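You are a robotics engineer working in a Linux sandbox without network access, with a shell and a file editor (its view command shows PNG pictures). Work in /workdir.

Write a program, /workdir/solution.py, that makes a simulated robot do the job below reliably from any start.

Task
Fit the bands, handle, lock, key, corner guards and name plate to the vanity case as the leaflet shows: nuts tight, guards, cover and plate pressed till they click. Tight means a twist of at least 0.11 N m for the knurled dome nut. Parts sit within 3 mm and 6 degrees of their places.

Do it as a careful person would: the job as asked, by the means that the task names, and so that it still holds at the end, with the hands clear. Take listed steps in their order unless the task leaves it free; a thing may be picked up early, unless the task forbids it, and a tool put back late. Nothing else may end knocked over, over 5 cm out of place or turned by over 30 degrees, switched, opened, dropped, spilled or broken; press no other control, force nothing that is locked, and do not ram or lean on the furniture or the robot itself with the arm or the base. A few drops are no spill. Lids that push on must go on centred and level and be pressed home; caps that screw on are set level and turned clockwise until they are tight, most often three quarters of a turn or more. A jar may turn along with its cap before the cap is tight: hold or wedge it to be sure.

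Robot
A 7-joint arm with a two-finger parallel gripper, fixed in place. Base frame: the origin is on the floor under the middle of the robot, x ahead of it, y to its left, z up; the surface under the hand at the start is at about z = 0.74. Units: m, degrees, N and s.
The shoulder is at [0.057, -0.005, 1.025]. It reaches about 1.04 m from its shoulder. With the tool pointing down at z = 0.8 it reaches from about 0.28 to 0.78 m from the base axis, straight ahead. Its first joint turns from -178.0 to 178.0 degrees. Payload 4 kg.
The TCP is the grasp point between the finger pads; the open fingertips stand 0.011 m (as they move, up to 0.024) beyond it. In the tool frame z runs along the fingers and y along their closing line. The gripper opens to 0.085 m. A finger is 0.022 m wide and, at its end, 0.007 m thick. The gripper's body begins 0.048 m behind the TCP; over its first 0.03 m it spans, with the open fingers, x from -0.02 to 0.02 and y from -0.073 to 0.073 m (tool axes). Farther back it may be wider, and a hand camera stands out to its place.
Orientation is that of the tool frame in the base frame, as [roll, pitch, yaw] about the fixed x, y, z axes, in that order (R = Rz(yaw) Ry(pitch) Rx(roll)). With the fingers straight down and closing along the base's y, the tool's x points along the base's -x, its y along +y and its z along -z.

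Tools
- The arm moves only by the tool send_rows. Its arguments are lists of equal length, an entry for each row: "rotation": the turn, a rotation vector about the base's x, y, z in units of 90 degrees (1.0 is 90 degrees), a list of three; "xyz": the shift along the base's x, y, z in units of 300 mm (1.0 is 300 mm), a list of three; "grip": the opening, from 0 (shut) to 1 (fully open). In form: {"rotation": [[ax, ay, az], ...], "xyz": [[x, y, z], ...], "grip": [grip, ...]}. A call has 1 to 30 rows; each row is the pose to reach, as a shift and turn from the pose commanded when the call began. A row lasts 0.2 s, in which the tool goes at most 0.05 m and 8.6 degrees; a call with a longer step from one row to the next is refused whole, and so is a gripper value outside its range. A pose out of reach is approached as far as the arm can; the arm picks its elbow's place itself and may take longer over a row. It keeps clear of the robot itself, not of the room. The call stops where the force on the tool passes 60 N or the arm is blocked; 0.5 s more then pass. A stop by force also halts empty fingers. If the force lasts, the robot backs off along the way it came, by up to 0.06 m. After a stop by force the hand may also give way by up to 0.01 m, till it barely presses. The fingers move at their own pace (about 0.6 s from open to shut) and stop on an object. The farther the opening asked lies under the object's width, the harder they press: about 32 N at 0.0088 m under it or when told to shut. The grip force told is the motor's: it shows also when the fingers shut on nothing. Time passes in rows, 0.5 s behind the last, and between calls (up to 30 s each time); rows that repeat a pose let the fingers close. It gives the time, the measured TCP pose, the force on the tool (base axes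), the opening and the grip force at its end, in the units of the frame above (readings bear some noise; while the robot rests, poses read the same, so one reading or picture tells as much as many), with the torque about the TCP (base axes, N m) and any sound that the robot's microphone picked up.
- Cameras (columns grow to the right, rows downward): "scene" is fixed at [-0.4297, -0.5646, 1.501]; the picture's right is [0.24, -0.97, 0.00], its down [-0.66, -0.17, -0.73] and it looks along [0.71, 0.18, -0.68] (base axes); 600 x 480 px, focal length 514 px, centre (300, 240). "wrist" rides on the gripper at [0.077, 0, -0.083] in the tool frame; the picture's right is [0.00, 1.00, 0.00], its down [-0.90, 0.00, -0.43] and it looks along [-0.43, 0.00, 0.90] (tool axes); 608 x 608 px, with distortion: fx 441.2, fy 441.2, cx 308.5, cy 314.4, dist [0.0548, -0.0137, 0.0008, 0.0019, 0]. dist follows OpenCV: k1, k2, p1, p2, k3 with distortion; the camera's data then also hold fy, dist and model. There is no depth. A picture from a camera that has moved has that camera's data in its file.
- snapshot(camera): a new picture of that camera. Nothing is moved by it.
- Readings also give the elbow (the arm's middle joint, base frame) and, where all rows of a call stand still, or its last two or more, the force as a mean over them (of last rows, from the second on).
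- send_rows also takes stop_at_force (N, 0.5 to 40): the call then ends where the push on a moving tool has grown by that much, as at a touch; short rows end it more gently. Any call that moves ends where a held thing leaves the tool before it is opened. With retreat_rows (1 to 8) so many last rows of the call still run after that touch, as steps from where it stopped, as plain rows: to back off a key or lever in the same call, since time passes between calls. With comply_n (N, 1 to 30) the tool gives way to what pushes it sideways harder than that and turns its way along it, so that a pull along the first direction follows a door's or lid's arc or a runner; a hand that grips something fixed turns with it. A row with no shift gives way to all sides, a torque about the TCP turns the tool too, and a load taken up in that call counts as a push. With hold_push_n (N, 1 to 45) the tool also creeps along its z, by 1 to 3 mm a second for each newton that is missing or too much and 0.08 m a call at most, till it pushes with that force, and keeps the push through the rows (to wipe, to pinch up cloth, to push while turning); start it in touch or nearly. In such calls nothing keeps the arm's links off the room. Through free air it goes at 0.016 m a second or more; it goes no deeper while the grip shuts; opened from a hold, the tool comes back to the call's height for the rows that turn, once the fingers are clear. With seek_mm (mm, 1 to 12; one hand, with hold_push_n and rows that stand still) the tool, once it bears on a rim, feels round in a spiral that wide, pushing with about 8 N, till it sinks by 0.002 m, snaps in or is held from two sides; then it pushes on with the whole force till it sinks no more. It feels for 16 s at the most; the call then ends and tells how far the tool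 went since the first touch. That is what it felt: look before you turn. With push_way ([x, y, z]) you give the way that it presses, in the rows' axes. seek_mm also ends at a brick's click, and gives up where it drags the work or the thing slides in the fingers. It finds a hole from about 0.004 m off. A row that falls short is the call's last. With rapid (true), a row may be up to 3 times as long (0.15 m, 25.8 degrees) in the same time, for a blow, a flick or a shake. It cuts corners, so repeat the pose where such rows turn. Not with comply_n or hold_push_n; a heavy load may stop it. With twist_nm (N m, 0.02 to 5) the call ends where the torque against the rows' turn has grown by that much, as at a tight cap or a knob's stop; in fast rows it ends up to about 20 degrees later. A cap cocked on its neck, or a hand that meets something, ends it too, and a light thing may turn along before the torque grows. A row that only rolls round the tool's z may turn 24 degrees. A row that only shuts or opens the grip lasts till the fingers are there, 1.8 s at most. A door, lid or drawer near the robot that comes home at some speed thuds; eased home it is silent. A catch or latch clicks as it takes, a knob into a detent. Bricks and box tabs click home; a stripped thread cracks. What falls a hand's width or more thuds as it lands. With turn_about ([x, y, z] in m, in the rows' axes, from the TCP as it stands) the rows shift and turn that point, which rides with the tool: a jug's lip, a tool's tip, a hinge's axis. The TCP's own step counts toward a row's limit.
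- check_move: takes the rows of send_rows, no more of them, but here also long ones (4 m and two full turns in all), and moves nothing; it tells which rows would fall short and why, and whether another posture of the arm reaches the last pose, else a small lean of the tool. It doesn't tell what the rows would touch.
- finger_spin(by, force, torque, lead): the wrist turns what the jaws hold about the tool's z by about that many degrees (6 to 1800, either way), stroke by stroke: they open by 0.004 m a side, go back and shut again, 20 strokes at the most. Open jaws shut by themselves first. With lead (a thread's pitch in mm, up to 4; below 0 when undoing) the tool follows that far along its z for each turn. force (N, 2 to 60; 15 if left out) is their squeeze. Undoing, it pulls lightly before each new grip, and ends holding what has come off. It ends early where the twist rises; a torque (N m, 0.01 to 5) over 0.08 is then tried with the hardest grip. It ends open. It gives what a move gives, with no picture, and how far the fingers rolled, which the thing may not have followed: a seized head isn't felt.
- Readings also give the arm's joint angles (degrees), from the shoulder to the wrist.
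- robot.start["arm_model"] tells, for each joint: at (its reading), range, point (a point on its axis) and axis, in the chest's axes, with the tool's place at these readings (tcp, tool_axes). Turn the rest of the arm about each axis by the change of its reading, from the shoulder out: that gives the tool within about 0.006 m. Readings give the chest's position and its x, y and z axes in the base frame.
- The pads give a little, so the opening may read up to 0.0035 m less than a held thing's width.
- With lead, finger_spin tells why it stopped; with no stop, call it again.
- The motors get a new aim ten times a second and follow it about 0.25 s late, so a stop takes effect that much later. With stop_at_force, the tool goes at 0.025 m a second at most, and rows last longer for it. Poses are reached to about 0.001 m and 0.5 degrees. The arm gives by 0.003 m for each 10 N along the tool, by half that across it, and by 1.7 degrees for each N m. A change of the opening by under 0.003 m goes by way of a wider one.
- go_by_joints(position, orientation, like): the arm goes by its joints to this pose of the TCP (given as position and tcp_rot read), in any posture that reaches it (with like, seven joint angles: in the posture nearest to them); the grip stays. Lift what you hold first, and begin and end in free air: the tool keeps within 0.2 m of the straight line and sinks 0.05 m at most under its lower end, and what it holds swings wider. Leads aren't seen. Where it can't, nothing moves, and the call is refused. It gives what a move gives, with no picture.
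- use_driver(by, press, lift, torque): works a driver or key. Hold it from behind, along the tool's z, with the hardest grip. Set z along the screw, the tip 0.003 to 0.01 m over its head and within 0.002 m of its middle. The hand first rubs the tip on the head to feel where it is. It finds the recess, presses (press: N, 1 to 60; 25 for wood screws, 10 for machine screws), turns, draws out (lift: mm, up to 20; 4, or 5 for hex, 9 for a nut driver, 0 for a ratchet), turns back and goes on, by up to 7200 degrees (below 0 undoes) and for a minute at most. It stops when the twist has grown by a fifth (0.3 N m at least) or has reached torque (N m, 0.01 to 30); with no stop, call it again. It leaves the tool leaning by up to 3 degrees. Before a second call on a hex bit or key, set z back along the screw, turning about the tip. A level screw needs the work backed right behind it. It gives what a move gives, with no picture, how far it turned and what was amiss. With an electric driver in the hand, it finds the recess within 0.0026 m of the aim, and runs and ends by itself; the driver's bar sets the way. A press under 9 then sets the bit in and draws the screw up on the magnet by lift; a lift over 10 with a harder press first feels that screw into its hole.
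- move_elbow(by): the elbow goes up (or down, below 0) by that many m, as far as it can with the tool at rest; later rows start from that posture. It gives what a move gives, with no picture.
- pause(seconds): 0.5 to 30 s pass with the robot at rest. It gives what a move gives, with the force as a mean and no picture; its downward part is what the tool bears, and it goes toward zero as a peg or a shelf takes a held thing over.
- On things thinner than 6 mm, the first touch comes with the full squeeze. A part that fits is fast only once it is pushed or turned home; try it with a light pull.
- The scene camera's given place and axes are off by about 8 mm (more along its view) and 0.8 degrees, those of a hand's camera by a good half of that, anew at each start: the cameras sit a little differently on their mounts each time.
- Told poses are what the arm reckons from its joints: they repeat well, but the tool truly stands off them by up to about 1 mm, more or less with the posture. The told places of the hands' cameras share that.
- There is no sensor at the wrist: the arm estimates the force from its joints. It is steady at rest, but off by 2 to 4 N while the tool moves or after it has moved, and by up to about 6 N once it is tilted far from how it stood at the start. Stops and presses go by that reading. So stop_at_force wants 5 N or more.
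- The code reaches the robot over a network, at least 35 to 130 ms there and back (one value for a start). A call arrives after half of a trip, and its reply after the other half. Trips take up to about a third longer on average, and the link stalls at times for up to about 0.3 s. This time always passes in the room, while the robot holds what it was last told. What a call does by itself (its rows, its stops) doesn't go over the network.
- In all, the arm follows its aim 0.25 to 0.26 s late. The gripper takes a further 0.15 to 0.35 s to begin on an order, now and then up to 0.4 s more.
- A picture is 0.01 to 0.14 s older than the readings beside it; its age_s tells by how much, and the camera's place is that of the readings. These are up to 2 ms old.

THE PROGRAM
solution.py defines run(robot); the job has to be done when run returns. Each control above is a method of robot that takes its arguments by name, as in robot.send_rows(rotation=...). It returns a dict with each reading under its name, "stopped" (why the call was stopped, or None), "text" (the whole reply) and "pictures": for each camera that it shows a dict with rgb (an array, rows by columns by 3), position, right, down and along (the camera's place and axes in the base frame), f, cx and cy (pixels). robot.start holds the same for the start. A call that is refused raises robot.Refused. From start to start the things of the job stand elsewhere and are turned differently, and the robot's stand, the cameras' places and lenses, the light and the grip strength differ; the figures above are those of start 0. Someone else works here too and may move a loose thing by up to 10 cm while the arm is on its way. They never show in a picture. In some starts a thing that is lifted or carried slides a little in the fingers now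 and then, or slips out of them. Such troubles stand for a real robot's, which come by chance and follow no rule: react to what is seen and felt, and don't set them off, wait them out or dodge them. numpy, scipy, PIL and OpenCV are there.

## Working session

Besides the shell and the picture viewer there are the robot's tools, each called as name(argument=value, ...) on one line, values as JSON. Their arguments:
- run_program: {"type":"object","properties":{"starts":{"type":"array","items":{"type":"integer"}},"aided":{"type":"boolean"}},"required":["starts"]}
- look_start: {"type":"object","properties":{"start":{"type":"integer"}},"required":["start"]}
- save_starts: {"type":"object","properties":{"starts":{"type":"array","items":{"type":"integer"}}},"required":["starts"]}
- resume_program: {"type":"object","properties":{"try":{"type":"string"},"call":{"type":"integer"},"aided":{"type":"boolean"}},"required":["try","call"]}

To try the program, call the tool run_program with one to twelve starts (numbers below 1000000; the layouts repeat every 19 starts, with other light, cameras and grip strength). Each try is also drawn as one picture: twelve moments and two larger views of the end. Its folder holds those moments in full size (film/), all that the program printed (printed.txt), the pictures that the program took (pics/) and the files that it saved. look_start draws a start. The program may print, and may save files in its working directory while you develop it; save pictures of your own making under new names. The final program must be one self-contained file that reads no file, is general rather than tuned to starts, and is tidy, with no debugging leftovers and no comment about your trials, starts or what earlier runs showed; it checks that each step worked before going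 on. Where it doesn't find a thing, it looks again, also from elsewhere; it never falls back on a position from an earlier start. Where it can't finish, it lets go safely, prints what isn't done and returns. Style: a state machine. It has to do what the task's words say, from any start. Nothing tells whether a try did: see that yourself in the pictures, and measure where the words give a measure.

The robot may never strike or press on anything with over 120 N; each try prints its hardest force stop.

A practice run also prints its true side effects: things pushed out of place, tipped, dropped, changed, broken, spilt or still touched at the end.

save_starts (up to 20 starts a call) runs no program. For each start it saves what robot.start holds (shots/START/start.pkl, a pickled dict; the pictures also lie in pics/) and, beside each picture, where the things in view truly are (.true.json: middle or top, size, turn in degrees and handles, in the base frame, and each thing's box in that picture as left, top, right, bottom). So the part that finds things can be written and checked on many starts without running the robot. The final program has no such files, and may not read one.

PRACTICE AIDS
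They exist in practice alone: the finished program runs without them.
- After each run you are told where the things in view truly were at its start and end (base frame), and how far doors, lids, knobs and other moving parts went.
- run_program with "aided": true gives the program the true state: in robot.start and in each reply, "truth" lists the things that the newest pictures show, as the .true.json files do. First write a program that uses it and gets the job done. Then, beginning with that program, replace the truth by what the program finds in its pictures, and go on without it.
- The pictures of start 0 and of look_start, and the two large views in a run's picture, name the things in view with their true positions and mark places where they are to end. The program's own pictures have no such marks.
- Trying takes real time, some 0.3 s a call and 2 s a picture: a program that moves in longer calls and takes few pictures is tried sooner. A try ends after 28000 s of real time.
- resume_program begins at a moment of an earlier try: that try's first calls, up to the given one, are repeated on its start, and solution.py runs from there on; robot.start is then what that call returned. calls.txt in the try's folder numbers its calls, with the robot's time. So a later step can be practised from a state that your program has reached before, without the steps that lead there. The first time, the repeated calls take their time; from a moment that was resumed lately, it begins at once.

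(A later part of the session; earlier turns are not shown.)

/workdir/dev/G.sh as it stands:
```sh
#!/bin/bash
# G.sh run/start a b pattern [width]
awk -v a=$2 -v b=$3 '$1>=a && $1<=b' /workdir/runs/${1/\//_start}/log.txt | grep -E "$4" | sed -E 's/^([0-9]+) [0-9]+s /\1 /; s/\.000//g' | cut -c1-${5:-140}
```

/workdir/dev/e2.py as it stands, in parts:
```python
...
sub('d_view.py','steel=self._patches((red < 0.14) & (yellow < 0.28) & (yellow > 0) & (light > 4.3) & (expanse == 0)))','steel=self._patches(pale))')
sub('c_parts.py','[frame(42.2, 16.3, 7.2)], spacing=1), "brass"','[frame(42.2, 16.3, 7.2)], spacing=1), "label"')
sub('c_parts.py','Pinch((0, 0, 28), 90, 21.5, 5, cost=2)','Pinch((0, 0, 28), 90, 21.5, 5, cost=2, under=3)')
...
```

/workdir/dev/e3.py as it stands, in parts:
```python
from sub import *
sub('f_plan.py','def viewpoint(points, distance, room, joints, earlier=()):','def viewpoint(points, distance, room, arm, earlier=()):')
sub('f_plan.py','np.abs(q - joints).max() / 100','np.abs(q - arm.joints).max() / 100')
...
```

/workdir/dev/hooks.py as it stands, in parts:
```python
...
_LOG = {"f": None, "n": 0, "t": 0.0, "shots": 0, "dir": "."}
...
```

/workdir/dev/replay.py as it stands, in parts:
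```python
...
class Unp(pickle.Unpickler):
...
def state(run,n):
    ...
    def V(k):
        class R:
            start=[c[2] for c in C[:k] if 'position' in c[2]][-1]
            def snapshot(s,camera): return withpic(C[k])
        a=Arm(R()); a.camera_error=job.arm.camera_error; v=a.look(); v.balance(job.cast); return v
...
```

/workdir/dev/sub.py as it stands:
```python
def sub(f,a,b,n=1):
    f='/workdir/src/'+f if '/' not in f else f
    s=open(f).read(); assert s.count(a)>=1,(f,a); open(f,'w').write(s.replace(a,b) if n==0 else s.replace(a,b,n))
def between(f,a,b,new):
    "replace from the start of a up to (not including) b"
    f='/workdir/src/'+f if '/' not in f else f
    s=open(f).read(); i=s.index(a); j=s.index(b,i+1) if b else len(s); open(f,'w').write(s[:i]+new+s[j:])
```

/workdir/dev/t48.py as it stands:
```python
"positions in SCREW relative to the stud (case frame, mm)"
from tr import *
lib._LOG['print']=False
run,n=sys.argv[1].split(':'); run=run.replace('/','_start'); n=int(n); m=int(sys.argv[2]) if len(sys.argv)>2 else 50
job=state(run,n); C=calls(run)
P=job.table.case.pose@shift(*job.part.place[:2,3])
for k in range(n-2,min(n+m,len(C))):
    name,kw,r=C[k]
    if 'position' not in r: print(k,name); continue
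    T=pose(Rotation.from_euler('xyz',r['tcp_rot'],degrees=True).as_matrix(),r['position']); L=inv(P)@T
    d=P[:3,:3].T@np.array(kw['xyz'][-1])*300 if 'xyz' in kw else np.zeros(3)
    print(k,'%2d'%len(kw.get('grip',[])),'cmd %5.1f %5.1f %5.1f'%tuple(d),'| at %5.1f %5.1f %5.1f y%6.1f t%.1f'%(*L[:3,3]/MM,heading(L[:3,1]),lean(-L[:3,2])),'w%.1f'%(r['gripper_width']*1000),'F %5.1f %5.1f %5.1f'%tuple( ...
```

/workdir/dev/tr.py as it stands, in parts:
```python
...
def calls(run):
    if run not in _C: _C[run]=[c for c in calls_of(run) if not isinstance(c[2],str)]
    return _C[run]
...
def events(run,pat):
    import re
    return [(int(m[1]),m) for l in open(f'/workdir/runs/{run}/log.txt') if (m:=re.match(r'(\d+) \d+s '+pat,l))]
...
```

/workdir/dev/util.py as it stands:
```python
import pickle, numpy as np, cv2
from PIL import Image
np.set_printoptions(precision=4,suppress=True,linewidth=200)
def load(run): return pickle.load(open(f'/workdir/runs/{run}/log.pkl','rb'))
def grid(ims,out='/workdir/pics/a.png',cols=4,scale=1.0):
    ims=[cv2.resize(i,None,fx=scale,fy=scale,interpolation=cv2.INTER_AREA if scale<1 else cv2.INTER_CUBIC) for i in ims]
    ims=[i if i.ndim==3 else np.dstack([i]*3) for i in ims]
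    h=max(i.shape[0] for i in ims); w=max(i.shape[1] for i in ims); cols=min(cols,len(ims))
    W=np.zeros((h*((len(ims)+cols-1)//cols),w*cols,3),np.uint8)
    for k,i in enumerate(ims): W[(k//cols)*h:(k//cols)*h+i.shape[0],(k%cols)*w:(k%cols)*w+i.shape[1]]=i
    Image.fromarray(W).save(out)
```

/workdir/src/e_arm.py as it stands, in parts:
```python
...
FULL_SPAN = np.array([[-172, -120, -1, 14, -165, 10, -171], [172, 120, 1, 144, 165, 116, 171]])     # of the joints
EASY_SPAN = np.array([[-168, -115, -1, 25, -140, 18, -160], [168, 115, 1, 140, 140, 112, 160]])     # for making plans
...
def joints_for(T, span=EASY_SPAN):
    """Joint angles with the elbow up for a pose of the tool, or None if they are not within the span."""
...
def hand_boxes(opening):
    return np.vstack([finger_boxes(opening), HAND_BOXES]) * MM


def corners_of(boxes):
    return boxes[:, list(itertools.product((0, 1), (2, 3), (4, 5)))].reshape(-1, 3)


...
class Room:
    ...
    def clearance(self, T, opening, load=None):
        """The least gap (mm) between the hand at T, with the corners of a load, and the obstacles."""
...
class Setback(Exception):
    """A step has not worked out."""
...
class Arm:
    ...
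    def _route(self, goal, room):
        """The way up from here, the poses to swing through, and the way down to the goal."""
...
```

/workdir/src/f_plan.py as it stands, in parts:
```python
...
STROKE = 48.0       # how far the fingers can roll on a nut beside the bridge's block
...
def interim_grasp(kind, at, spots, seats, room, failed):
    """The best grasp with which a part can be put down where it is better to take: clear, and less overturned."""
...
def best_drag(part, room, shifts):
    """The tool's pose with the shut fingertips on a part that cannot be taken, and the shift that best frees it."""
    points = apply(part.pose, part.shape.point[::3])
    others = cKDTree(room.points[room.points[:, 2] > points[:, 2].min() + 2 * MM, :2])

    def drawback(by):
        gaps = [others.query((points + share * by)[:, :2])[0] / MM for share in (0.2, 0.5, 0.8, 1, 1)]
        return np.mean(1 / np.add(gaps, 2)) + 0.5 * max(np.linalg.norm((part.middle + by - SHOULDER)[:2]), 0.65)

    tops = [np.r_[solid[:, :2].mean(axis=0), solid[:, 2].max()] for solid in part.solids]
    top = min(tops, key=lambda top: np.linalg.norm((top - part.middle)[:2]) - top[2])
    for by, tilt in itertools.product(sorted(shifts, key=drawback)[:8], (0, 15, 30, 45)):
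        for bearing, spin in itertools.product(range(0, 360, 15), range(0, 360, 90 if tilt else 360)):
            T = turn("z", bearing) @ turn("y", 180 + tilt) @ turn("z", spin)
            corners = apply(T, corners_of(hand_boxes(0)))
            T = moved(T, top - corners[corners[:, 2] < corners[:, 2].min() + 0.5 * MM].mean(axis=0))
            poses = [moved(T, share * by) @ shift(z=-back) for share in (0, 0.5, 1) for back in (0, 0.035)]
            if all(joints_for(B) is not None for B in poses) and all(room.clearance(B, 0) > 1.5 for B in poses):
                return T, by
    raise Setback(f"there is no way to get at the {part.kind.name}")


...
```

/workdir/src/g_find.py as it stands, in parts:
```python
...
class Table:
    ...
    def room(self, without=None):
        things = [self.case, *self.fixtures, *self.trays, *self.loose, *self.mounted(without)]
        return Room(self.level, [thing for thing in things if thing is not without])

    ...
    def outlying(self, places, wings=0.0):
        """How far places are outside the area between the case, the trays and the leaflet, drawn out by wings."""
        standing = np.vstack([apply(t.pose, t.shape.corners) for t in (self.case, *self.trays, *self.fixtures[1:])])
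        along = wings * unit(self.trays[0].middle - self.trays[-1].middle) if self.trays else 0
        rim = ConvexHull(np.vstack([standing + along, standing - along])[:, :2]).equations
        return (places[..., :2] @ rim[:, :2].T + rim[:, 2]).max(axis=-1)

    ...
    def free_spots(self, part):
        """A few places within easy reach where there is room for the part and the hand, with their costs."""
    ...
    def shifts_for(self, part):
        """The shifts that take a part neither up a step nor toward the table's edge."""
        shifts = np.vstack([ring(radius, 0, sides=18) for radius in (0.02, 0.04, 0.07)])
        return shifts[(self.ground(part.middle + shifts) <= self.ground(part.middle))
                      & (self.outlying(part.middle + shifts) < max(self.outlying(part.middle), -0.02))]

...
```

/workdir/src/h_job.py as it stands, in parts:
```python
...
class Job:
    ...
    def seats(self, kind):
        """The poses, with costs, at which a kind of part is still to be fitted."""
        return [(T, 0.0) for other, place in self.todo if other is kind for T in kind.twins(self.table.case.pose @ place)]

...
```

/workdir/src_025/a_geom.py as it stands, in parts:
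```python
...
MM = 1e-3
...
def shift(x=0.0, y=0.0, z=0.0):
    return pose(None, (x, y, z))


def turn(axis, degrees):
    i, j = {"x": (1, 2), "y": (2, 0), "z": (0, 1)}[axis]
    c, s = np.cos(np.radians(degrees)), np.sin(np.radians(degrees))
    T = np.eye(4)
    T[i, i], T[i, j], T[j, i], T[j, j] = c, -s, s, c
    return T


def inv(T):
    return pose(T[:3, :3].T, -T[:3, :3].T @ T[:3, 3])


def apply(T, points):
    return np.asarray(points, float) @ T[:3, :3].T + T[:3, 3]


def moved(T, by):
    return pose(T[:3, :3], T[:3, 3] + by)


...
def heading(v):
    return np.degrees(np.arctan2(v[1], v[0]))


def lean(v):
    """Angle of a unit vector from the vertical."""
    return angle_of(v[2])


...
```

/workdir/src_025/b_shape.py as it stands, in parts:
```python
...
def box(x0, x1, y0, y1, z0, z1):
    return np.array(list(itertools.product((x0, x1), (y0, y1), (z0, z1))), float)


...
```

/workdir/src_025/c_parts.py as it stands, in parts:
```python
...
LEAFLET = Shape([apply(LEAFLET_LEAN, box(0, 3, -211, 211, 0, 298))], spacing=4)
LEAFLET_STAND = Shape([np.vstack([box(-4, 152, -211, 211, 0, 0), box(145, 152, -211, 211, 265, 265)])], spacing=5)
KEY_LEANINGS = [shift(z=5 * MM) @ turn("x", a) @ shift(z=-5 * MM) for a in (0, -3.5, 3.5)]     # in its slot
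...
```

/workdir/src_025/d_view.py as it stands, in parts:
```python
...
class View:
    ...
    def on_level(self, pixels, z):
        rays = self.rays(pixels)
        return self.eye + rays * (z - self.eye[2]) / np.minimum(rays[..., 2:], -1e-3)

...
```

```bash
cd /workdir
cat dev/story.py | head -30; for s in 19 22 23 37; do echo "--- $s"; dev/G.sh 025/$s 0 2000 'SETBACK|SOUGHT|SLID|PUSHED|DRAGGED|== SET_ASIDE' 110; done
```

```text
"compact event story of runs: story.py RUN[/start] [a b]"
import re,glob,sys
R,_,S=sys.argv[1].partition('/'); lo,hi=map(int,sys.argv[2:4] or (0,99999))
AB=[('chaos',''),('not where it was','nw'),('not to be seen','ns'),('slipped','slip'),('not in the fingers','nif'),('missed','missed'),('met something','met'),('has been moved','moved'),('cannot be fitted','cantfit'),('does not go in','nogo'),('does not sit in its','notsit'),('does not sit in the f','badheld'),('no way to','NOWAY'),('is stuck','stuck'),('in the way','inway'),('fallen short','short'),('not clicked','noclick'),('keep still','unstill'),('taken the thread','nothread'),('no free way','nofree')]
for f in sorted(glob.glob(f'/workdir/runs/{R}_start{S or "*"}/log.txt')):
    out=['\n#'+f.split('start')[1].split('/')[0]]
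    for l in open(f):
        w=l.split()
        if len(w)<3 or not w[0].isdigit() or not lo<=int(w[0])<=hi: continue
        n,tag=w[0],w[2]
        if tag=='DROP': out.append('\n %s:%s'%(l.split('DROP ')[1].split(' [')[0].split()[-1].upper(),n))
        elif tag=='SETBACK':
            a=next((b for a,b in AB if a in l),l.strip()[-30:])
            if a: out.append(a+':'+n)
        elif tag=='SQUEEZE': out.append('p%d/%d'%(float(w[-5]),float(w[-3])))
        elif tag in('READY','DONE','DRAGGED','SOUGHT','GAVE'): out.append(tag.lower()+(':'+n)*(tag!='READY'))
        elif tag=='==' and w[3]=='SET_ASIDE': out.append('aside:'+n)
        elif 'Traceback' in l: out.append('CRASH')
    print(' '.join(out),end='')
print()
--- 19
45 == SET_ASIDE corner guard
149 == SET_ASIDE corner guard
376 == SET_ASIDE nut
633 SLID nut
640 SOUGHT nut [0.10 -0.42 8.36 | -0.1 0.1 -0.4] 0 
766 SOUGHT lock cover [-0.40 0.75 0.78 | 0.2 -0.1 0.2] 1 stopped in row 4: it sank and bears again, or is held
787 SETBACK ALIGN key the part has slipped out of the fingers
810 SETBACK PICK key the part has slipped out of the fingers
--- 22
49 SETBACK ALIGN corner guard the part has slipped out of the fingers
76 == SET_ASIDE corner guard
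728 SLID lock cover
735 SOUGHT lock cover [1.29 1.34 6.39 | -0.2 -0.1 -0.2] 0 
736 SETBACK INSERT lock cover the lock cover does not go in
746 SOUGHT lock cover [1.43 -0.94 6.57 | 0.9 0.6 -0.1] 0 stopped in row 4: it sank and bears again, or is held
747 SETBACK INSERT lock cover the lock cover does not go in
758 SOUGHT lock cover [1.75 1.60 6.70 | 1.1 0.8 0.2] 0 
759 SETBACK INSERT lock cover the lock cover does not go in
761 == SET_ASIDE lock cover
809 SETBACK ALIGN key the part has slipped out of the fingers
836 == SET_ASIDE key
839 SETBACK SET_ASIDE key the part has slipped out of the fingers
866 SETBACK ALIGN key the part has slipped out of the fingers
893 == SET_ASIDE key
895 SETBACK SET_ASIDE key the part has slipped out of the fingers
--- 23
125 == SET_ASIDE corner guard
147 SETBACK ALIGN corner guard the part has slipped out of the fingers
254 SOUGHT saddle [0.53 1.96 0.81 | -1.1 0.2 -0.3] 0 
528 == SET_ASIDE nut
618 SETBACK PICK nut the nut is not in the fingers
642 == SET_ASIDE nut
644 SETBACK SET_ASIDE nut the part has slipped out of the fingers
665 == SET_ASIDE nut
667 SETBACK SET_ASIDE nut the part has slipped out of the fingers
690 == SET_ASIDE nut
--- 37
45 SETBACK PICK corner guard the part has slipped out of the fingers
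120 == SET_ASIDE corner guard
122 SETBACK SET_ASIDE corner guard the part has slipped out of the fingers
143 == SET_ASIDE corner guard
167 == SET_ASIDE corner guard
320 SETBACK ALIGN saddle the part has slipped out of the fingers
398 SETBACK ALIGN bridge the part has slipped out of the fingers
629 == SET_ASIDE nut
727 SETBACK ALIGN nut the part has slipped out of the fingers
752 == SET_ASIDE nut
845 SETBACK INSPECT lock barrel the lock barrel is not where it was
```

```bash
cd /workdir && cat > dev/t50.py <<'EOF'
"slips per pick"
from tr import *
import collections
rows=[]
for d in sorted(sum([glob.glob(f'/workdir/runs/{R}_start*') for R in sys.argv[1:]],[])):
    run=os.path.basename(d); C=calls(run); st=events(run,r'== (\w+)'); sb=events(run,r'SETBACK (.*(slipped|not in the fingers))')
    for n,m in events(run,r'SQUEEZE (.*?) ([\d.]+) ([-\d.]+) ([\d.]+) ([\d.]+) ([\d.]+)'):
        end=min([k for k,x in st if k>n and x[2] in('INSERT','INSPECT','RECOVER','SCREW','VERIFY')],default=n)
        slip=any(n<=k<=end for k,_ in sb)
        rows.append((run,n,m[2],float(m[3]),float(m[4]),float(m[5]),float(m[6]),C[n][2]['grip_force'],slip,end-n,C[end][2].get('time',0)-C[n][2]['time'],C[end][0],(C[end][2].get('stopped') or '')[8:17],len(C[end][1].get('grip',[]))))
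for r in rows:
    if r[8]: print(r[0][:3]+r[0][9:],r[1],r[2][-6:],'w%.0f ov%.1f lean%.0f sq%.0f F%.0f'%r[3:8],'+%d %.1fs'%r[9:11],r[11][:4],*r[12:])
c=collections.defaultdict(lambda:[0,0])
for r in rows:
    for key in ((r[2],r[3] if r[2]=='key' else ''),r[0][:3]+'/'+r[0][9:]): c[key][0]+=r[8]; c[key][1]+=1
print({k:'%d/%d'%tuple(v) for k,v in c.items()})
EOF
./py dev/t50.py 020 021 025
```

```text
02519 784 key w2 ov15.0 lean3 sq10 F16 +3 4.2s go_b  thing le 0
02519 809 key w22 ov4.5 lean6 sq10 F18 +1 2.1s send in row 7: 7
02520 64  guard w19 ov26.0 lean36 sq10 F38 +3 4.8s go_b  thing le 0
02521 144  guard w19 ov22.9 lean47 sq10 F33 +3 7.6s go_b  thing le 0
02522 46  guard w19 ov21.8 lean15 sq10 F25 +3 4.3s go_b  thing le 0
02522 807 key w2 ov14.5 lean2 sq10 F22 +2 5.3s send in row 14 15
02522 835 key w22 ov4.5 lean0 sq10 F23 +4 15.1s send in row 3: 4
02522 863 key w22 ov1.8 lean60 sq4 F14 +3 8.5s go_b  thing le 0
02522 892 key w22 ov5.8 lean3 sq10 F26 +3 6.4s go_b  thing le 0
02523 144  guard w19 ov22.7 lean53 sq10 F31 +3 4.4s go_b  thing le 0
02523 617 nut w18 ov13.6 lean0 sq10 F30 +1 1.9s send  7
02523 641 nut w18 ov14.8 lean54 sq10 F32 +3 8.6s go_b  thing le 0
02523 664 nut w18 ov18.3 lean16 sq10 F27 +3 6.7s go_b  thing le 0
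02524 92  guard w19 ov25.1 lean42 sq10 F29 +1 2.0s send  7
02524 277 saddle w22 ov10.1 lean18 sq10 F32 +2 4.7s send in row 11 18
02528 161  guard w19 ov25.1 lean42 sq10 F32 +3 4.4s go_b  thing le 0
02528 184  guard w19 ov22.6 lean42 sq10 F30 +3 4.3s go_b  thing le 0
02528 522 nut w18 ov13.6 lean0 sq10 F31 +3 6.5s go_b  thing le 0
02528 575 nut w18 ov13.6 lean0 sq10 F31 +3 8.0s go_b  thing le 0
02531 539 nut w18 ov13.6 lean0 sq10 F21 +1 1.4s send in row 4: 7
02537 44  guard w19 ov25.1 lean42 sq10 F23 +1 2.3s send in row 7: 7
02537 119  guard w40 ov30.8 lean37 sq10 F22 +3 10.9s go_b  thing le 0
02537 318 saddle w22 ov9.8 lean0 sq10 F24 +2 4.1s send in row 8: 10
02537 395 bridge w20 ov7.0 lean0 sq10 F26 +3 6.8s go_b  thing le 0
02537 724 nut w18 ov13.6 lean0 sq10 F24 +3 4.4s go_b  thing le 0
{('corner guard', ''): '9/75', '025/19': '2/24', ('band', ''): '0/24', ('saddle', ''): '2/26', ('handle', ''): '0/13', ('bridge', ''): '1/28', ('nut', ''): '7/80', ('lock barrel', ''): '0/9', ('name plate', ''): '0/9', ('lock cover', ''): '0/11', ('key', 2.2): '2/9', ('key', 22.0): '4/6', '025/20': '1/24', '025/21': '1/27', '025/22': '5/26', '025/23': '4/26', '025/24': '2/24', '025/28': '4/21', '025/29': '0/23', '025/31': '1/22', '025/32': '0/24', '025/36': '0/21', '025/37': '5/28'}
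```

```bash
cd /workdir && for d in runs/020_start* runs/021_start*; do echo "$(basename $d) picks $(grep -c 'at grasp' $d/log.txt) $(grep -E 'SETBACK.*(slipped|not in the fingers)|SLID' $d/log.txt | sed -E 's/ [0-9]+s / /; s/SETBACK//; s/the part has slipped.*//' | tr '\n' ';')"; done; grep -h SLID runs/025_start*/log.txt | cut -c1-60 | tr '\n' ';'; cat > /tmp/a.py <<'EOF'
from tr import *
for run,n in (('025_start28',522),('025_start37',724),('025_start22',46),('025_start19',784)):
    C=calls(run)
    for k in range(n,n+5):
        r=C[k][2]
        print(run[-2:],k,C[k][0][:4],r['time'],r['position'],r['gripper_width'],r['grip_force'],np.round(r['joint angles']).astype(int),r.get('heard',''),(r['stopped'] or '')[:90])
EOF
./py /tmp/a.py
```

```text
020_start0 picks 24 
020_start1 picks 13 183  PICK corner guard ;
020_start10 picks 4 
020_start13 picks 4 
020_start2 picks 21 239  PICK saddle ;707 SLID name plate;
020_start3 picks 0 
020_start4 picks 25 47  ALIGN corner guard ;292  ALIGN band ;
020_start9 picks 26 669 SLID nut;
021_start10 picks 10 154  SET_ASIDE corner guard ;
021_start11 picks 19 
021_start12 picks 14 208  ALIGN band ;
021_start13 picks 25 260 SLID saddle;
021_start14 picks 25 97  PICK corner guard the corner guard is not in the fingers;99  SEARCH corner guard ;
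021_start15 picks 21 
021_start16 picks 19 
021_start18 picks 3 
021_start5 picks 23 267 SLID handle;433  ALIGN nut ;678 SLID lock barrel;768 SLID key;770 SLID key;
021_start6 picks 29 338 SLID bridge;364 SLID bridge;685  PICK nut ;886 SLID key;922 SLID key;
021_start7 picks 23 
021_start8 picks 21 
633 1394s SLID nut;728 1610s SLID lock cover;321 613s SLID saddle;28 522 send 1065.6 [0.4426, -0.3253, 0.7666] 0.0177 31.3 [-40  46   0  94   0  40  40]  
28 523 send 1067.6 [0.4428, -0.3252, 0.7975] 0.0177 31.8 [-40  43   0  94   0  44  40]  
28 524 send 1069.1 [0.4426, -0.3249, 0.9113] 0.0177 31.6 [-40  33   0  87   0  60  40]  
28 525 go_b 1072.1 [0.4777, 0.0229, 0.9544] 0.0087 0.1 [  4  20   1 100   0  60  86] thud the held thing left the tool; the commanded pose is now the measured one
28 526 paus 1073.2 [0.4783, 0.0213, 0.9541] 0.0087 0.0 [  3  20   1 100   0  60  86]  
37 724 send 1629.6 [0.1831, -0.6633, 0.7762] 0.0176 24.1 [-80  65  -3  46   2  69  85]  
37 725 send 1631.7 [0.1833, -0.6631, 0.8068] 0.0176 23.9 [-80  63  -3  45   2  72  85]  
37 726 send 1633.2 [0.1833, -0.6633, 0.9108] 0.0072 0.0 [-80  59  -3  34   2  86  85] thud 
37 727 go_b 1634.0 [0.1834, -0.6636, 0.9117] 0.0072 0.1 [-80  59  -3  34   2  86  85]  the held thing left the tool; the commanded pose is now the measured one
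37 728 paus 1635.2 [0.1834, -0.6636, 0.9113] 0.0072 0.1 [-80  59  -3  34   2  86  85]  
22 46 send 118.5 [0.3014, -0.0212, 0.7736] 0.0189 25.1 [  -6   34    2  130   -5   31 -138]  
22 47 send 120.5 [0.3012, -0.0219, 0.8032] 0.0189 24.4 [  -6   29    2  129   -4   37 -140]  
22 48 send 122.0 [0.3015, -0.0216, 0.9096] 0.0092 0.1 [  -5   14    3  122   -2   59 -141]  
22 49 go_b 122.8 [0.3016, -0.0217, 0.9098] 0.0092 0.0 [  -5   14    3  122   -2   60 -141]  the held thing left the tool; the commanded pose is now the measured one
22 50 paus 123.9 [0.3015, -0.0217, 0.9098] 0.0092 0.1 [  -5   14    3  122   -2   60 -141]  
19 784 send 1743.0 [0.036, -0.6559, 0.7938] 0.0024 15.6 [-90  61   2  53   2  66 -43]  
19 785 send 1745.0 [0.0361, -0.6556, 0.824] 0.0024 15.6 [-90  59   2  51   2  70 -42]  
19 786 send 1746.4 [0.0363, -0.6557, 0.9106] 0.0 17.3 [-90  55   2  44   1  82 -42]  
19 787 go_b 1747.2 [0.0363, -0.6558, 0.9105] 0.0 17.0 [-90  55   2  43   1  82 -42]  the held thing left the tool; the commanded pose is now the measured one
19 788 paus 1748.3 [0.0363, -0.6559, 0.9105] 0.0 17.1 [-90  55   2  43   1  82 -42]  
```

```bash
cd /workdir && grep -n "arm.grip(" src_021/h_job.py src_022/h_job.py | grep -v "opening\|WIDE" | cut -c1-150; grep -n -A8 "table.loose.remove(part)" src_021/h_job.py | grep -i "UP" ; for R in 022 023 024; do for d in runs/${R}_start*; do echo -n "$(basename $d) $(grep -cE 'SETBACK.*(slipped|not in the fingers)' $d/log.txt)+$(grep -c SLID $d/log.txt)/$(grep -c 'at grasp' $d/log.txt); "; done; done; cat > /tmp/a.py <<'EOF'
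from tr import *
for d in sorted(glob.glob('/workdir/runs/025_start*')+glob.glob('/workdir/runs/02[01]_start*')):
    run=os.path.basename(d); C=calls(run); picks=[n for n,_ in events(run,'at grasp')]
    for n,m in events(run,r'SETBACK \w+ (.*?) the (.*(slipped|not in the fingers))'):
        p=max(k for k in picks if k<n)+1
        k=next((k for k in range(p+1,n+1) if C[k][2].get('gripper_width',1)<C[p][2]['gripper_width']-0.002),n)
        print(run[:3],run[9:],p,m[2][-5:],'+%d'%(k-p),C[k][0][:4],'%.1fs'%(C[k][2]['time']-C[p][2]['time']),end=' | ')
EOF
./py /tmp/a.py
```

```text
src_021/h_job.py:320:        arm.grip(self.grasp.pinch.width + LET_GO)
src_021/h_job.py:343:            arm.grip(width + 2.5)
src_021/h_job.py:346:        arm.grip(width - 10)
src_021/h_job.py:450:            arm.grip(self.grasp.pinch.width - 14)
src_021/h_job.py:483:                arm.grip(0)
src_021/h_job.py:490:            arm.grip(0)
src_021/h_job.py:555:            arm.grip(grasp.pinch.width - 10)
src_022/h_job.py:341:        arm.grip(self.grasp.pinch.width + LET_GO)
src_022/h_job.py:364:            arm.grip(width + 2.5)
src_022/h_job.py:367:        arm.grip(width - 10)
src_022/h_job.py:465:            arm.grip(self.grasp.pinch.width - 14)
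src_022/h_job.py:498:                arm.grip(0)
src_022/h_job.py:505:            arm.grip(0)
src_022/h_job.py:570:            arm.grip(grasp.pinch.width - 10)
352-        if arm.feel(moved(arm.aim, 0.03 * UP), 8, 0.005):
022_start0 0+3/61; 022_start1 0+0/22; 022_start10 3+11/29; 022_start12 1+5/23; 022_start13 0+2/25; 022_start17 3+3/23; 022_start18 2+1/22; 022_start2 2+2/26; 022_start3 1+0/24; 022_start4 1+8/30; 022_start5 1+0/20; 022_start9 0+0/21; 023_start0 0+1/13; 023_start14 2+2/17; 023_start6 0+0/3; 024_start1 2+1/16; 024_start17 1+0/17; 024_start3 4+1/16; 024_start4 2+1/25; 024_start9 0+1/12; 020 1 182 guard +1 send 2.0s | 020 2 238 addle +1 send 2.2s | 020 4 44 guard +3 go_b 6.6s | 020 4 289 band +3 go_b 5.6s | 021 10 150 guard +4 send 9.4s | 021 12 205 band +3 go_b 5.9s | 021 14 96 guard +1 send 2.0s | 021 14 96 guard +1 send 2.0s | 021 5 430 nut +3 go_b 5.7s | 021 6 684 nut +1 send 2.4s | 025 19 784 key +2 send 3.4s | 025 19 809 key +1 send 2.1s | 025 20 64 guard +2 send 4.0s | 025 21 144 guard +3 go_b 7.6s | 025 22 46 guard +2 send 3.5s | 025 22 807 key +2 send 5.3s | 025 22 835 key +4 send 15.1s | 025 22 863 key +3 go_b 8.5s | 025 22 892 key +3 go_b 6.4s | 025 23 144 guard +2 send 3.5s | 025 23 617 nut +1 send 1.9s | 025 23 641 nut +3 go_b 8.6s | 025 23 664 nut +3 go_b 6.7s | 025 24 92 guard +1 send 2.0s | 025 24 277 addle +2 send 4.7s | 025 28 161 guard +2 send 3.6s | 025 28 184 guard +2 send 3.4s | 025 28 522 nut +3 go_b 6.5s | 025 28 575 nut +3 go_b 8.0s | 025 31 539 nut +1 send 1.4s | 025 37 44 guard +1 send 2.3s | 025 37 119 guard +3 go_b 10.9s | 025 37 318 addle +2 send 4.1s | 025 37 395 ridge +3 go_b 6.8s | 025 37 724 nut +2 send 3.6s | 
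```

```bash
cd /workdir && dev/G.sh 025/28 520 830 'SETBACK|match|ransack|DRAGGED|^[0-9]+ [0-9]+s grasp' 130; cat dev/t44.py | head -20; sed -n 1,40p dev/replay.py
```

```text
525 SETBACK ALIGN nut the part has slipped out of the fingers
533 ransack nut Fit(-0.02 284 [497.6 -29.0 749.9 y87.6 t77.6])
533 ransack nut Fit(0.07 349 [345.6 -86.6 751.3 y89.2 t79.8])
562 match nut Fit(0.83 412 [948.8 62.9 748.2 y-21.0 t86.3])
562 SETBACK DRAG nut there is no way to get at the nut
567 match nut Fit(0.85 323 [719.85 27.35 740.70 | -0.3 0.6 -2.0])
567 grasp nut 18 [0.0 0.0 26.1 y0.0 t180.0] 30 0 0 [-70.00 28.00 16.00 | 0.0 0.0 0.0] [381.6 172.6 841.5 y95.3 t0.1]
578 SETBACK ALIGN nut the part has slipped out of the fingers
586 ransack nut Fit(0.41 9 [606.4 153.6 820.5 y-140.9 t22.4])
586 ransack nut Fit(0.90 107 [616.0 -98.0 748.5 y157.8 t92.3])
592 match nut Fit(0.82 501 [615.1 -96.7 749.3 y155.3 t87.6])
592 grasp nut 18 [-0.0 17.8 16.0 y-90.0 t126.0] 24 3.206 inf None [381.1 -349.6 745.4 y111.8 t29.8]
614 match nut Fit(0.91 484 [377.6 -350.7 741.0 y-158.1 t1.7])
614 grasp nut 18 [0.0 0.0 26.1 y0.0 t180.0] 30 0 0 [-70.00 28.00 16.00 | 0.0 0.0 0.0] [381.6 172.6 841.5 y95.3 t0.1]
688 match nut Fit(0.85 313 [322.73 -232.45 750.18 | 1.8 -2.4 0.1])
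688 grasp nut 18 [-0.0 0.0 26.1 y-90.0 t180.0] 30 1.200 1.200 [70.00 -28.00 16.00 | 0.0 0.0 0.0] [531.6 168.5 841.6 y20.9 t0.0]
765 match nut Fit(0.86 405 [948.6 63.0 748.1 y1.2 t85.8])
765 SETBACK DRAG nut there is no way to get at the nut
772 match nut Fit(0.86 406 [948.8 63.0 748.4 y45.2 t86.8])
772 SETBACK DRAG nut there is no way to get at the nut
779 match nut Fit(0.82 407 [948.3 62.4 748.9 y122.1 t81.4])
779 SETBACK DRAG nut there is no way to get at the nut
786 match nut Fit(0.87 406 [948.4 62.6 748.5 y122.2 t83.5])
786 SETBACK DRAG nut there is no way to get at the nut
793 match nut Fit(0.87 405 [948.6 62.6 748.9 y121.4 t87.0])
793 SETBACK DRAG nut there is no way to get at the nut
799 match nut Fit(0.85 405 [948.7 62.7 748.3 y121.7 t87.8])
799 SETBACK DRAG nut there is no way to get at the nut
806 match nut Fit(0.87 405 [948.6 62.7 748.3 y122.1 t85.3])
806 SETBACK DRAG nut there is no way to get at the nut
813 match nut Fit(0.87 405 [948.5 62.6 749.0 y121.4 t87.0])
813 SETBACK DRAG nut there is no way to get at the nut
819 match nut Fit(0.87 408 [948.2 62.2 749.5 y121.6 t88.0])
819 SETBACK DRAG nut there is no way to get at the nut
826 match nut Fit(0.84 409 [947.8 61.9 750.5 y121.8 t88.3])
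826 SETBACK PLAN nut there is no way to take the nut
"given INSPECTs (run/start:n): best fit drawn"
from tr import *
ims=[]
for a in sys.argv[1:]:
    r,n=a.split(':'); n=int(n); run=r.replace('/','_start')
    job=state(run,n); lib._LOG['print']=False; part=job.part; table=job.table; kind=part.kind
    end=[k for k,_ in events(run,'(match|SETBACK)') if k>n]
    vs=[job.V(k) for k in job.shots if end and n<k<=end[0]]
    f=table.match(kind,vs,part.middle,0.01,part,part.pose)
    if f.score<0.65-kind.faintness or table.ground(part.middle)>0.8: f=table.ransack(kind,vs,part.middle,0.025,[part.pose,f.pose],part)
    g=table.refine(part,vs,f.pose)
    t=min(truths(run,kind,n,end[0]),key=lambda t:np.linalg.norm(t['centre']-part.middle),default={'tilt':-1,'centre':part.middle})
    print(a,'hint',ps(part.pose),'match',ps(f.pose),'%.2f'%f.raw,'refined',ps(g.pose),'%.2f'%g.score,'true',np.round(t['centre'],4),t['tilt'])
    for v in vs[:2]: ims.append(draw(v,[(kind.shape,g.pose)],size=380))
grid(ims,cols=4)
"replay(run, upto) -> Job after the recorded calls; pictures come from the run's pics/"
from lib import *
import lib, sys
class End(BaseException): pass
def calls_of(run):
    C=pickle.load(open(f'/workdir/runs/{run}/calls.pkl','rb')); files=[f for f in sorted(glob.glob(f'/workdir/runs/{run}/pics/*.png'),key=lambda f:int(os.path.basename(f).split('_')[0])) if '/000_' not in f]
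    for c,f in zip([c for c in C if c[0]=='snapshot'],files): c[2]['file']=f
    return C
def withpic(c):
    r=dict(c[2]); cam=c[1]['camera']; r['pictures']={cam:dict(r['pictures'][cam],rgb=np.array(Image.open(r['file']).convert('RGB')))}; return r
class Fake:
    class Refused(Exception): pass
    def __init__(s,run,upto=10**9): s.C=calls_of(run); s.start=s.C[0][2]; s.i=0; s.n=0; s.upto=upto
    def __getattr__(s,name):
        def call(**kw):
            s.i+=1
            if s.i>=len(s.C) or s.n>=s.upto: raise End()
            c=s.C[s.i]
            if c[0]!=name: print('diverged at',s.n,name,c[0]); raise End()
            if isinstance(c[2],str): raise s.Refused(c[2])
            s.n+=1; lib._LOG['n']=s.n
            return withpic(c) if name=='snapshot' else c[2]
        return call
class Unp(pickle.Unpickler):
    def persistent_load(s,k): return None if k=='-' else eval(k,vars(lib))
def state(run,n):
    "the job as it stood at the last change of state at or before call n; job.V(k) is the view taken as call k"
    import io
    S=[x for x in pickle.load(open(f'/workdir/runs/{run}/states.pkl','rb')) if x[0]<=n][-1]; d=Unp(io.BytesIO(S[2])).load(); memo={}
    def build(x):
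        if id(x) in memo: return memo[id(x)]
        if isinstance(x,dict) and '__c' in x:
            o=memo[id(x)]=object.__new__(getattr(lib,x['__c'])); o.__dict__.update({k:build(v) for k,v in x.items() if k!='__c'}); return o
        if isinstance(x,(list,tuple)): o=memo[id(x)]=type(x)(map(build,x)); return o
        return x
    job=build(d); C=[c for c in calls_of(run) if not isinstance(c[2],str)]
    def V(k):
        class R:
            start=[c[2] for c in C[:k] if 'position' in c[2]][-1]
            def snapshot(s,camera): return withpic(C[k])
```

```bash
cd /workdir && cat > /tmp/a.py <<'EOF'
from tr import *
job=state('025_start28',765)
ks=[k for k in job.shots if 755<k<=765]
grid([job.V(k).rgb[::2,::2].copy() for k in ks]+[cv2.resize(np.array(Image.open(sorted(glob.glob('/workdir/runs/025_start28/film/*'))[-1]).convert('RGB')),(380,304))[:,38:342].copy()],cols=4)
t=job.table
for f in t.fixtures[1:]: print(ps(f.pose), apply(inv(f.pose),job.part.middle).round(3))
print(ps(t.case.pose),[ps(x.pose) for x in t.trays],t.outlying(job.part.middle))
EOF
./py /tmp/a.py
```

```text
[723.8 272.4 742.8] yaw 2.1 tilt 0.5 [ 0.21  -0.222  0.008]
[456.8 168.6 825.5] yaw 20.8 tilt 0.0 ['[440.1 531.1 740.6] yaw -89.1 tilt 0.1', '[439.0 -127.1 740.3] yaw -93.4 tilt 0.3'] 0.05581536293016032
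```

View /workdir/pics/a.png

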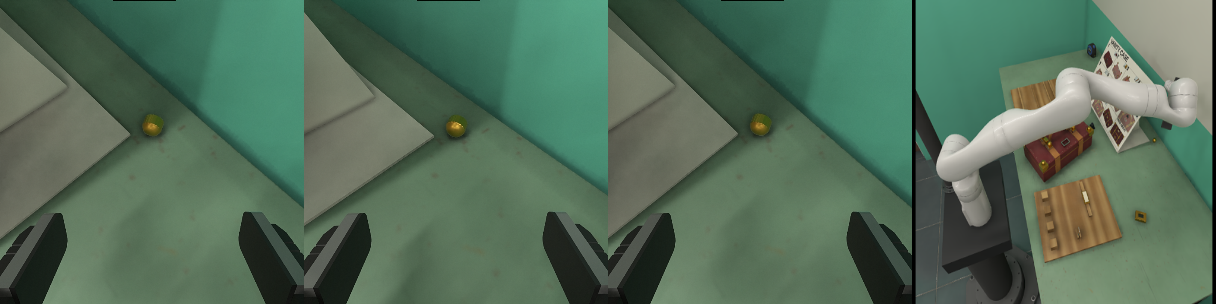

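```bash
cd /workdir && cat > /tmp/a.py <<'EOF'
from tr import *
job=state('025_start28',765)
ks=[k for k in job.shots if 755<k<=765]; t=job.table; L=t.fixtures[1].pose
for k,px,w in zip(ks,((262,268),(258,270),(258,266)),(((100,0),(606,410)),((40,0),(606,390)),((90,0),(606,408)))):
    v=job.V(k); print(apply(inv(L),v.on_level(np.array(px,float),t.level+0.006)).round(3),[apply(inv(L),v.on_level(np.array(p,float),t.level)).round(3) for p in w])
EOF
./py /tmp/a.py; grep -n "LEAFLET_STAND" -B12 -A3 src/g_find.py | head -50
```

```text
[ 0.192 -0.213  0.005] [array([ 0.246,  0.001, -0.   ]), array([ 0.252, -0.356, -0.002])]
[ 0.191 -0.213  0.004] [array([0.257, 0.15 , 0.   ]), array([ 0.25 , -0.347, -0.002])]
[ 0.192 -0.212  0.005] [array([ 0.241,  0.002, -0.   ]), array([ 0.253, -0.355, -0.002])]
75-def find_leaflet(views, table):
76-    def on_board(places):
77-        return apply(LEAFLET_LEAN, [(0, y, z) for y, z in places]).round()
78-
79-    heights = (10, 60, 120, 180, 240)
80-    inside = on_board(itertools.product(np.linspace(-200, 200, 13), heights))
81-    outside = np.vstack([on_board(itertools.product((-230, 230), heights)), [(-20, y, 0) for y in range(-200, 201, 50)]])
82-    rough, = spot(views, "print", table, inside, outside, facing=70)
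83-    traced = [view.traced(view.material("print")) for view in views]
84-    guesses = [rough.pose @ turn("z", a) for a in range(-10, 11, 2)]
85-    found = home_in(LEAFLET, traced, guesses, 0.04, leeway(20, 0.3, 0.05, 3), 9)
86-    dbg("leaflet", rough, found)  #DBG
87:    return [Thing(LEAFLET_STAND, found.pose if found.score > 0.3 else rough.pose)] if rough.score > 0.4 else []
88-
89-
90-def find_trays(views, table):
```

```bash
cd /workdir && cat > /tmp/e.py <<'EOF'
from sub import *
sub('c_parts.py','''box(145, 152, -211, 211, 265, 265)])], spacing=5)''','''box(145, 152, -211, 211, 265, 265)]),
                       box(152, 191, -211, 211, 0, 6)], spacing=5)''')
between('f_plan.py','''    for by, tilt in itertools.product(sorted(shifts''','''    raise Setback(f"there is no way to get at''','''    for span, by, tilt in itertools.product((EASY_SPAN, FULL_SPAN), sorted(shifts, key=drawback)[:8], (0, 15, 30, 38, 46, 56)):
        for bearing, spin in itertools.product(range(0, 360, 10), range(0, 360, 45 if tilt else 360)):
            T = turn("z", bearing) @ turn("y", 180 + tilt) @ turn("z", spin)
            corners = apply(T, hand)
            T = moved(T, top - corners[corners[:, 2] < corners[:, 2].min() + 0.5 * MM].mean(axis=0))
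            poses = [moved(T, share * by - back * T[:3, 2]) for share in (0, 0.5, 1) for back in (0, 0.035)]
            if all(joints_for(B, span) is not None for B in poses) and all(room.clearance(B, 0) > 1.5 for B in poses):
                return T, by
''')
sub('f_plan.py','''    tops = [np.r_[solid''','''    hand = corners_of(hand_boxes(0))
    tops = [np.r_[solid''')
EOF
./py /tmp/e.py; cat > /tmp/a.py <<'EOF'
from tr import *
import time
job=state('025_start28',765); t=job.table; part=job.part; lib._LOG['print']=False
t0=time.time()
print(len(t.shifts_for(part)))
g=interim_grasp(part.kind, part.pose, t.free_spots(part), job.seats(part.kind), t.room(part), []); print(g and g.cost, time.time()-t0)
T,by=best_drag(part,t.room(part),t.shifts_for(part)); print(ps(T),lean(-T[:3,2]),heading(T[:3,2]),by,joints_for(T,FULL_SPAN),t.room(part).clearance(T,0),time.time()-t0)
L=t.fixtures[1].pose; print(apply(inv(L)@T,corners_of(hand_boxes(0))).max(0))
job.arm.reading=dict(job.arm.reading,gripper_width=0)
print([len(x) for x in job.arm._route(T@shift(z=-0.035),t.room())])
EOF
./py /tmp/a.py; dev/G.sh 025/22 720 790 'held|case|lowered|SOUGHT|seated|grasp|SQUEEZE' 150
```

```text
21
None 3.908874988555908
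720 before grasp Fit(0.52 2083 [372.5 -138.9 746.0 y-0.0 t25.6]) (0.590 703.025)
722 at grasp [-0.38 -0.46 -0.38 | -0.2 0.1 0.0]
723 SQUEEZE lock cover 43 17.500 10.364 10 42.800
728 held Fit(0.77 686 [534.40 -56.16 889.35 | -16.8 -1.6 10.2]) [-0.68 -0.75 2.92 | -0.1 16.9 -0.0] alt 0.658 0.658 0.886
728 case Fit(0.80 1145 [523.14 -1.13 824.69 | -0.0 -0.0 10.0]) [-0.36 0.35 -0.17 | -0.0 -0.0 -0.0]
731 held Fit(0.83 564 [532.78 -55.78 851.41 | -0.0 0.2 10.1]) [0.01 -0.01 0.02 | -0.2 0.1 0.0] alt 1.027 0.988 0.930
731 case Fit(0.74 1097 [522.88 -0.40 824.68 | -0.0 -0.0 9.9]) [-0.14 0.77 -0.00 | 0.0 0.0 -0.0]
733 lowered lock cover [0.53 0.51 6.83 | 0.0 0.2 0.0] 0 stopped in row 13: t
735 SOUGHT lock cover [1.29 1.34 6.39 | -0.2 -0.1 -0.2] 0 
736 held Fit(0.77 491 [533.58 -54.01 831.08 | -0.2 -0.2 9.9]) [0.00 0.03 -0.00 | -0.1 0.1 0.0] alt 0.979 0.939 0.885
736 seated [1.25 1.33 6.39 | -0.2 -0.1 -0.1]
740 held Fit(0.82 564 [533.04 -55.36 890.09 | 0.2 0.1 10.5]) [-0.06 -0.02 0.01 | -0.1 -0.1 -0.1] alt 1.026 0.987 0.924
740 case Fit(0.74 1206 [522.88 -0.60 824.68 | 0.0 0.0 10.0]) [-0.03 -0.20 -0.01 | 0.0 0.0 0.1]
743 held Fit(0.83 564 [533.14 -55.54 851.48 | 0.1 0.1 10.0]) [0.00 0.01 0.02 | -0.1 0.0 -0.0] alt 1.032 0.993 0.923
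743 case Fit(0.73 1103 [523.03 -0.53 824.58 | -0.0 0.0 10.0]) [0.16 0.04 -0.09 | -0.0 -0.0 -0.0]
745 lowered lock cover [-0.17 -0.61 8.71 | 0.2 -0.0 0.0] 0 stopped in row 11: t
746    . send_rows 4 {'hold_push_n': 8, 'push_way': [0, 0, -1], 'seek_mm': 3} w42.8 F [ 0.2  0.6 -1.1] Mz -0.200 z854.8 q -33,60,-4,69,-34,90,-38 in r
746 SOUGHT lock cover [1.43 -0.94 6.57 | 0.9 0.6 -0.1] 0 stopped in row 4: it sank and bears again, or is held from two sides; the commanded pose is n
747 held Fit(0.76 492 [534.27 -56.39 831.12 | 0.8 0.6 10.1]) [0.03 0.05 0.01 | -0.1 0.0 -0.0] alt 0.977 0.938 0.878
747 seated [1.38 -0.96 6.54 | 0.9 0.6 -0.0]
751 held Fit(0.82 564 [532.69 -56.04 889.98 | 0.1 -0.0 10.2]) [-0.07 -0.02 0.01 | -0.0 -0.1 -0.1] alt 1.020 0.981 0.918
751 case Fit(0.72 1206 [523.16 -0.93 824.52 | 0.0 -0.0 10.0]) [0.06 -0.42 -0.07 | 0.0 -0.0 0.0]
754 held Fit(0.83 564 [533.29 -55.83 850.87 | 0.1 -0.0 10.2]) [0.00 0.00 0.01 | -0.1 0.0 -0.1] alt 1.030 0.991 0.921
754 case Fit(0.72 1107 [523.03 -1.00 824.42 | 0.0 0.0 10.0]) [-0.14 -0.04 -0.10 | -0.0 0.0 0.0]
756 lowered lock cover [0.23 0.37 8.45 | 0.0 -0.2 0.2] 0 stopped in row 11: t
758 SOUGHT lock cover [1.75 1.60 6.70 | 1.1 0.8 0.2] 0 
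759 held Fit(0.77 495 [534.17 -54.32 831.06 | 1.0 0.9 10.3]) [0.04 0.11 0.01 | -0.1 0.0 -0.0] alt 0.983 0.943 0.882
759 seated [1.63 1.57 6.66 | 1.1 0.9 0.3]
773 grasp lock cover 43 [-0.0 0.0 24.9 y90.0 t180.0] 55 0.300 0.300 [0.00 -56.00 0.00 | 0.0 0.0 0.0] [532.79 -56.14 824.41 | 0.0 0.0 10.0]
778 before grasp Fit(0.77 2304 [409.8 -470.8 739.8 y96.8 t0.0]) (0.860 862.698)
780 at grasp [-0.15 0.92 0.34 | 0.0 0.2 0.1]
781 SQUEEZE lock cover 43 10.404 0.005 10 42.800
786 held Fit(0.64 1091 [533.05 -55.23 889.81 | -0.5 -0.1 10.1]) [0.68 0.03 0.01 | 0.0 -0.3 0.1] alt 0.865 0.843 0.774
786 case Fit(0.83 761 [523.29 -1.22 825.19 | -0.0 -0.0 10.0]) [0.22 -0.27 0.77 | -0.0 -0.0 -0.0]
789 held Fit(0.67 1091 [533.21 -56.10 852.00 | 0.3 -0.2 10.2]) [-0.08 -0.07 0.02 | -0.1 0.0 -0.1] alt 0.947 0.930 0.860
789 case Fit(0.67 483 [523.58 -1.16 825.27 | -0.0 -0.0 10.1]) [0.29 0.01 0.08 | -0.0 0.0 0.0]Traceback (most recent call last):
  File "/tmp/a.py", line 7, in <module>
    T,by=best_drag(part,t.room(part),t.shifts_for(part)); print(ps(T),lean(-T[:3,2]),heading(T[:3,2]),by,joints_for(T,FULL_SPAN),t.room(part).clearance(T,0),time.time()-t0)
         ~~~~~~~~~^^^^^^^^^^^^^^^^^^^^^^^^^^^^^^^^^^^^^^
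  File "/workdir/src/f_plan.py", line 244, in best_drag
    raise Setback(f"there is no way to get at the {part.kind.name}")
lib.Setback: there is no way to get at the nut
```

```bash
cd /workdir && dev/G.sh 025/22 700 721 'match|refine|grasp' 250; cat dev/shots.py | head; ./py dev/shots.py 025_start22 "" 712 790
```

```text
715 match lock cover Fit(0.66 1379 [372.2 -138.9 745.9 y0.2 t25.7])
715 refine Fit(0.54 1380 [372.3 -138.9 746.0 y-0.0 t25.6]) Fit(0.32 1448 [372.18 -136.21 745.65 | 0.0 0.0 -0.0]) Fit(0.28 1472 [372.50 -137.14 748.83 | 0.0 0.0 -1.3])
715 grasp lock cover 43 [-0.0 -5.5 24.9 y-90.0 t144.0] 55 3.213 3.213 [0.00 -56.00 0.00 | 0.0 0.0 0.0] [533.26 -56.57 824.85 | -0.0 0.0 10.0]
720 refine Fit(0.52 2083 [372.5 -138.9 746.0 y-0.0 t25.6]) Fit(0.29 2314 [372.27 -136.20 745.76 | -0.0 0.0 -0.1])
720 before grasp Fit(0.52 2083 [372.5 -138.9 746.0 y-0.0 t25.6]) (0.590 703.025)
"shots.py run tag|all first last [scale]"
from util import *
import sys
S=[s for r in sys.argv[1].split(',') for s in pickle.load(open(f'runs/{r}/shots.pkl','rb'))]; a,b=map(int,sys.argv[3:5]); k=float(sys.argv[5]) if len(sys.argv)>5 else .6
grid([cv2.imdecode(i,1) for n,t,i in S if a<=n<=b and sys.argv[2] in(t,'all')],cols=int(1550/500/k),scale=k)Traceback (most recent call last):
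  File "/workdir/dev/shots.py", line 5, in <module>
    grid([cv2.imdecode(i,1) for n,t,i in S if a<=n<=b and sys.argv[2] in(t,'all')],cols=int(1550/500/k),scale=k)
    ~~~~^^^^^^^^^^^^^^^^^^^^^^^^^^^^^^^^^^^^^^^^^^^^^^^^^^^^^^^^^^^^^^^^^^^^^^^^^^^^^^^^^^^^^^^^^^^^^^^^^^^^^^^^
  File "/workdir/dev/util.py", line 8, in grid
    h=max(i.shape[0] for i in ims); w=max(i.shape[1] for i in ims); cols=min(cols,len(ims))
ValueError: max() iterable argument is empty
```

View /workdir/pics/a.png

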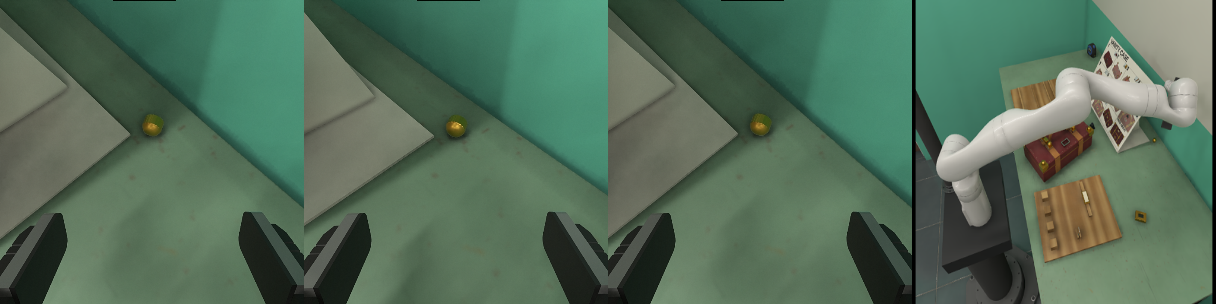

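```bash
cd /workdir && ./py dev/shots.py 025_start22 all 712 745
```

```text
(no output)
```

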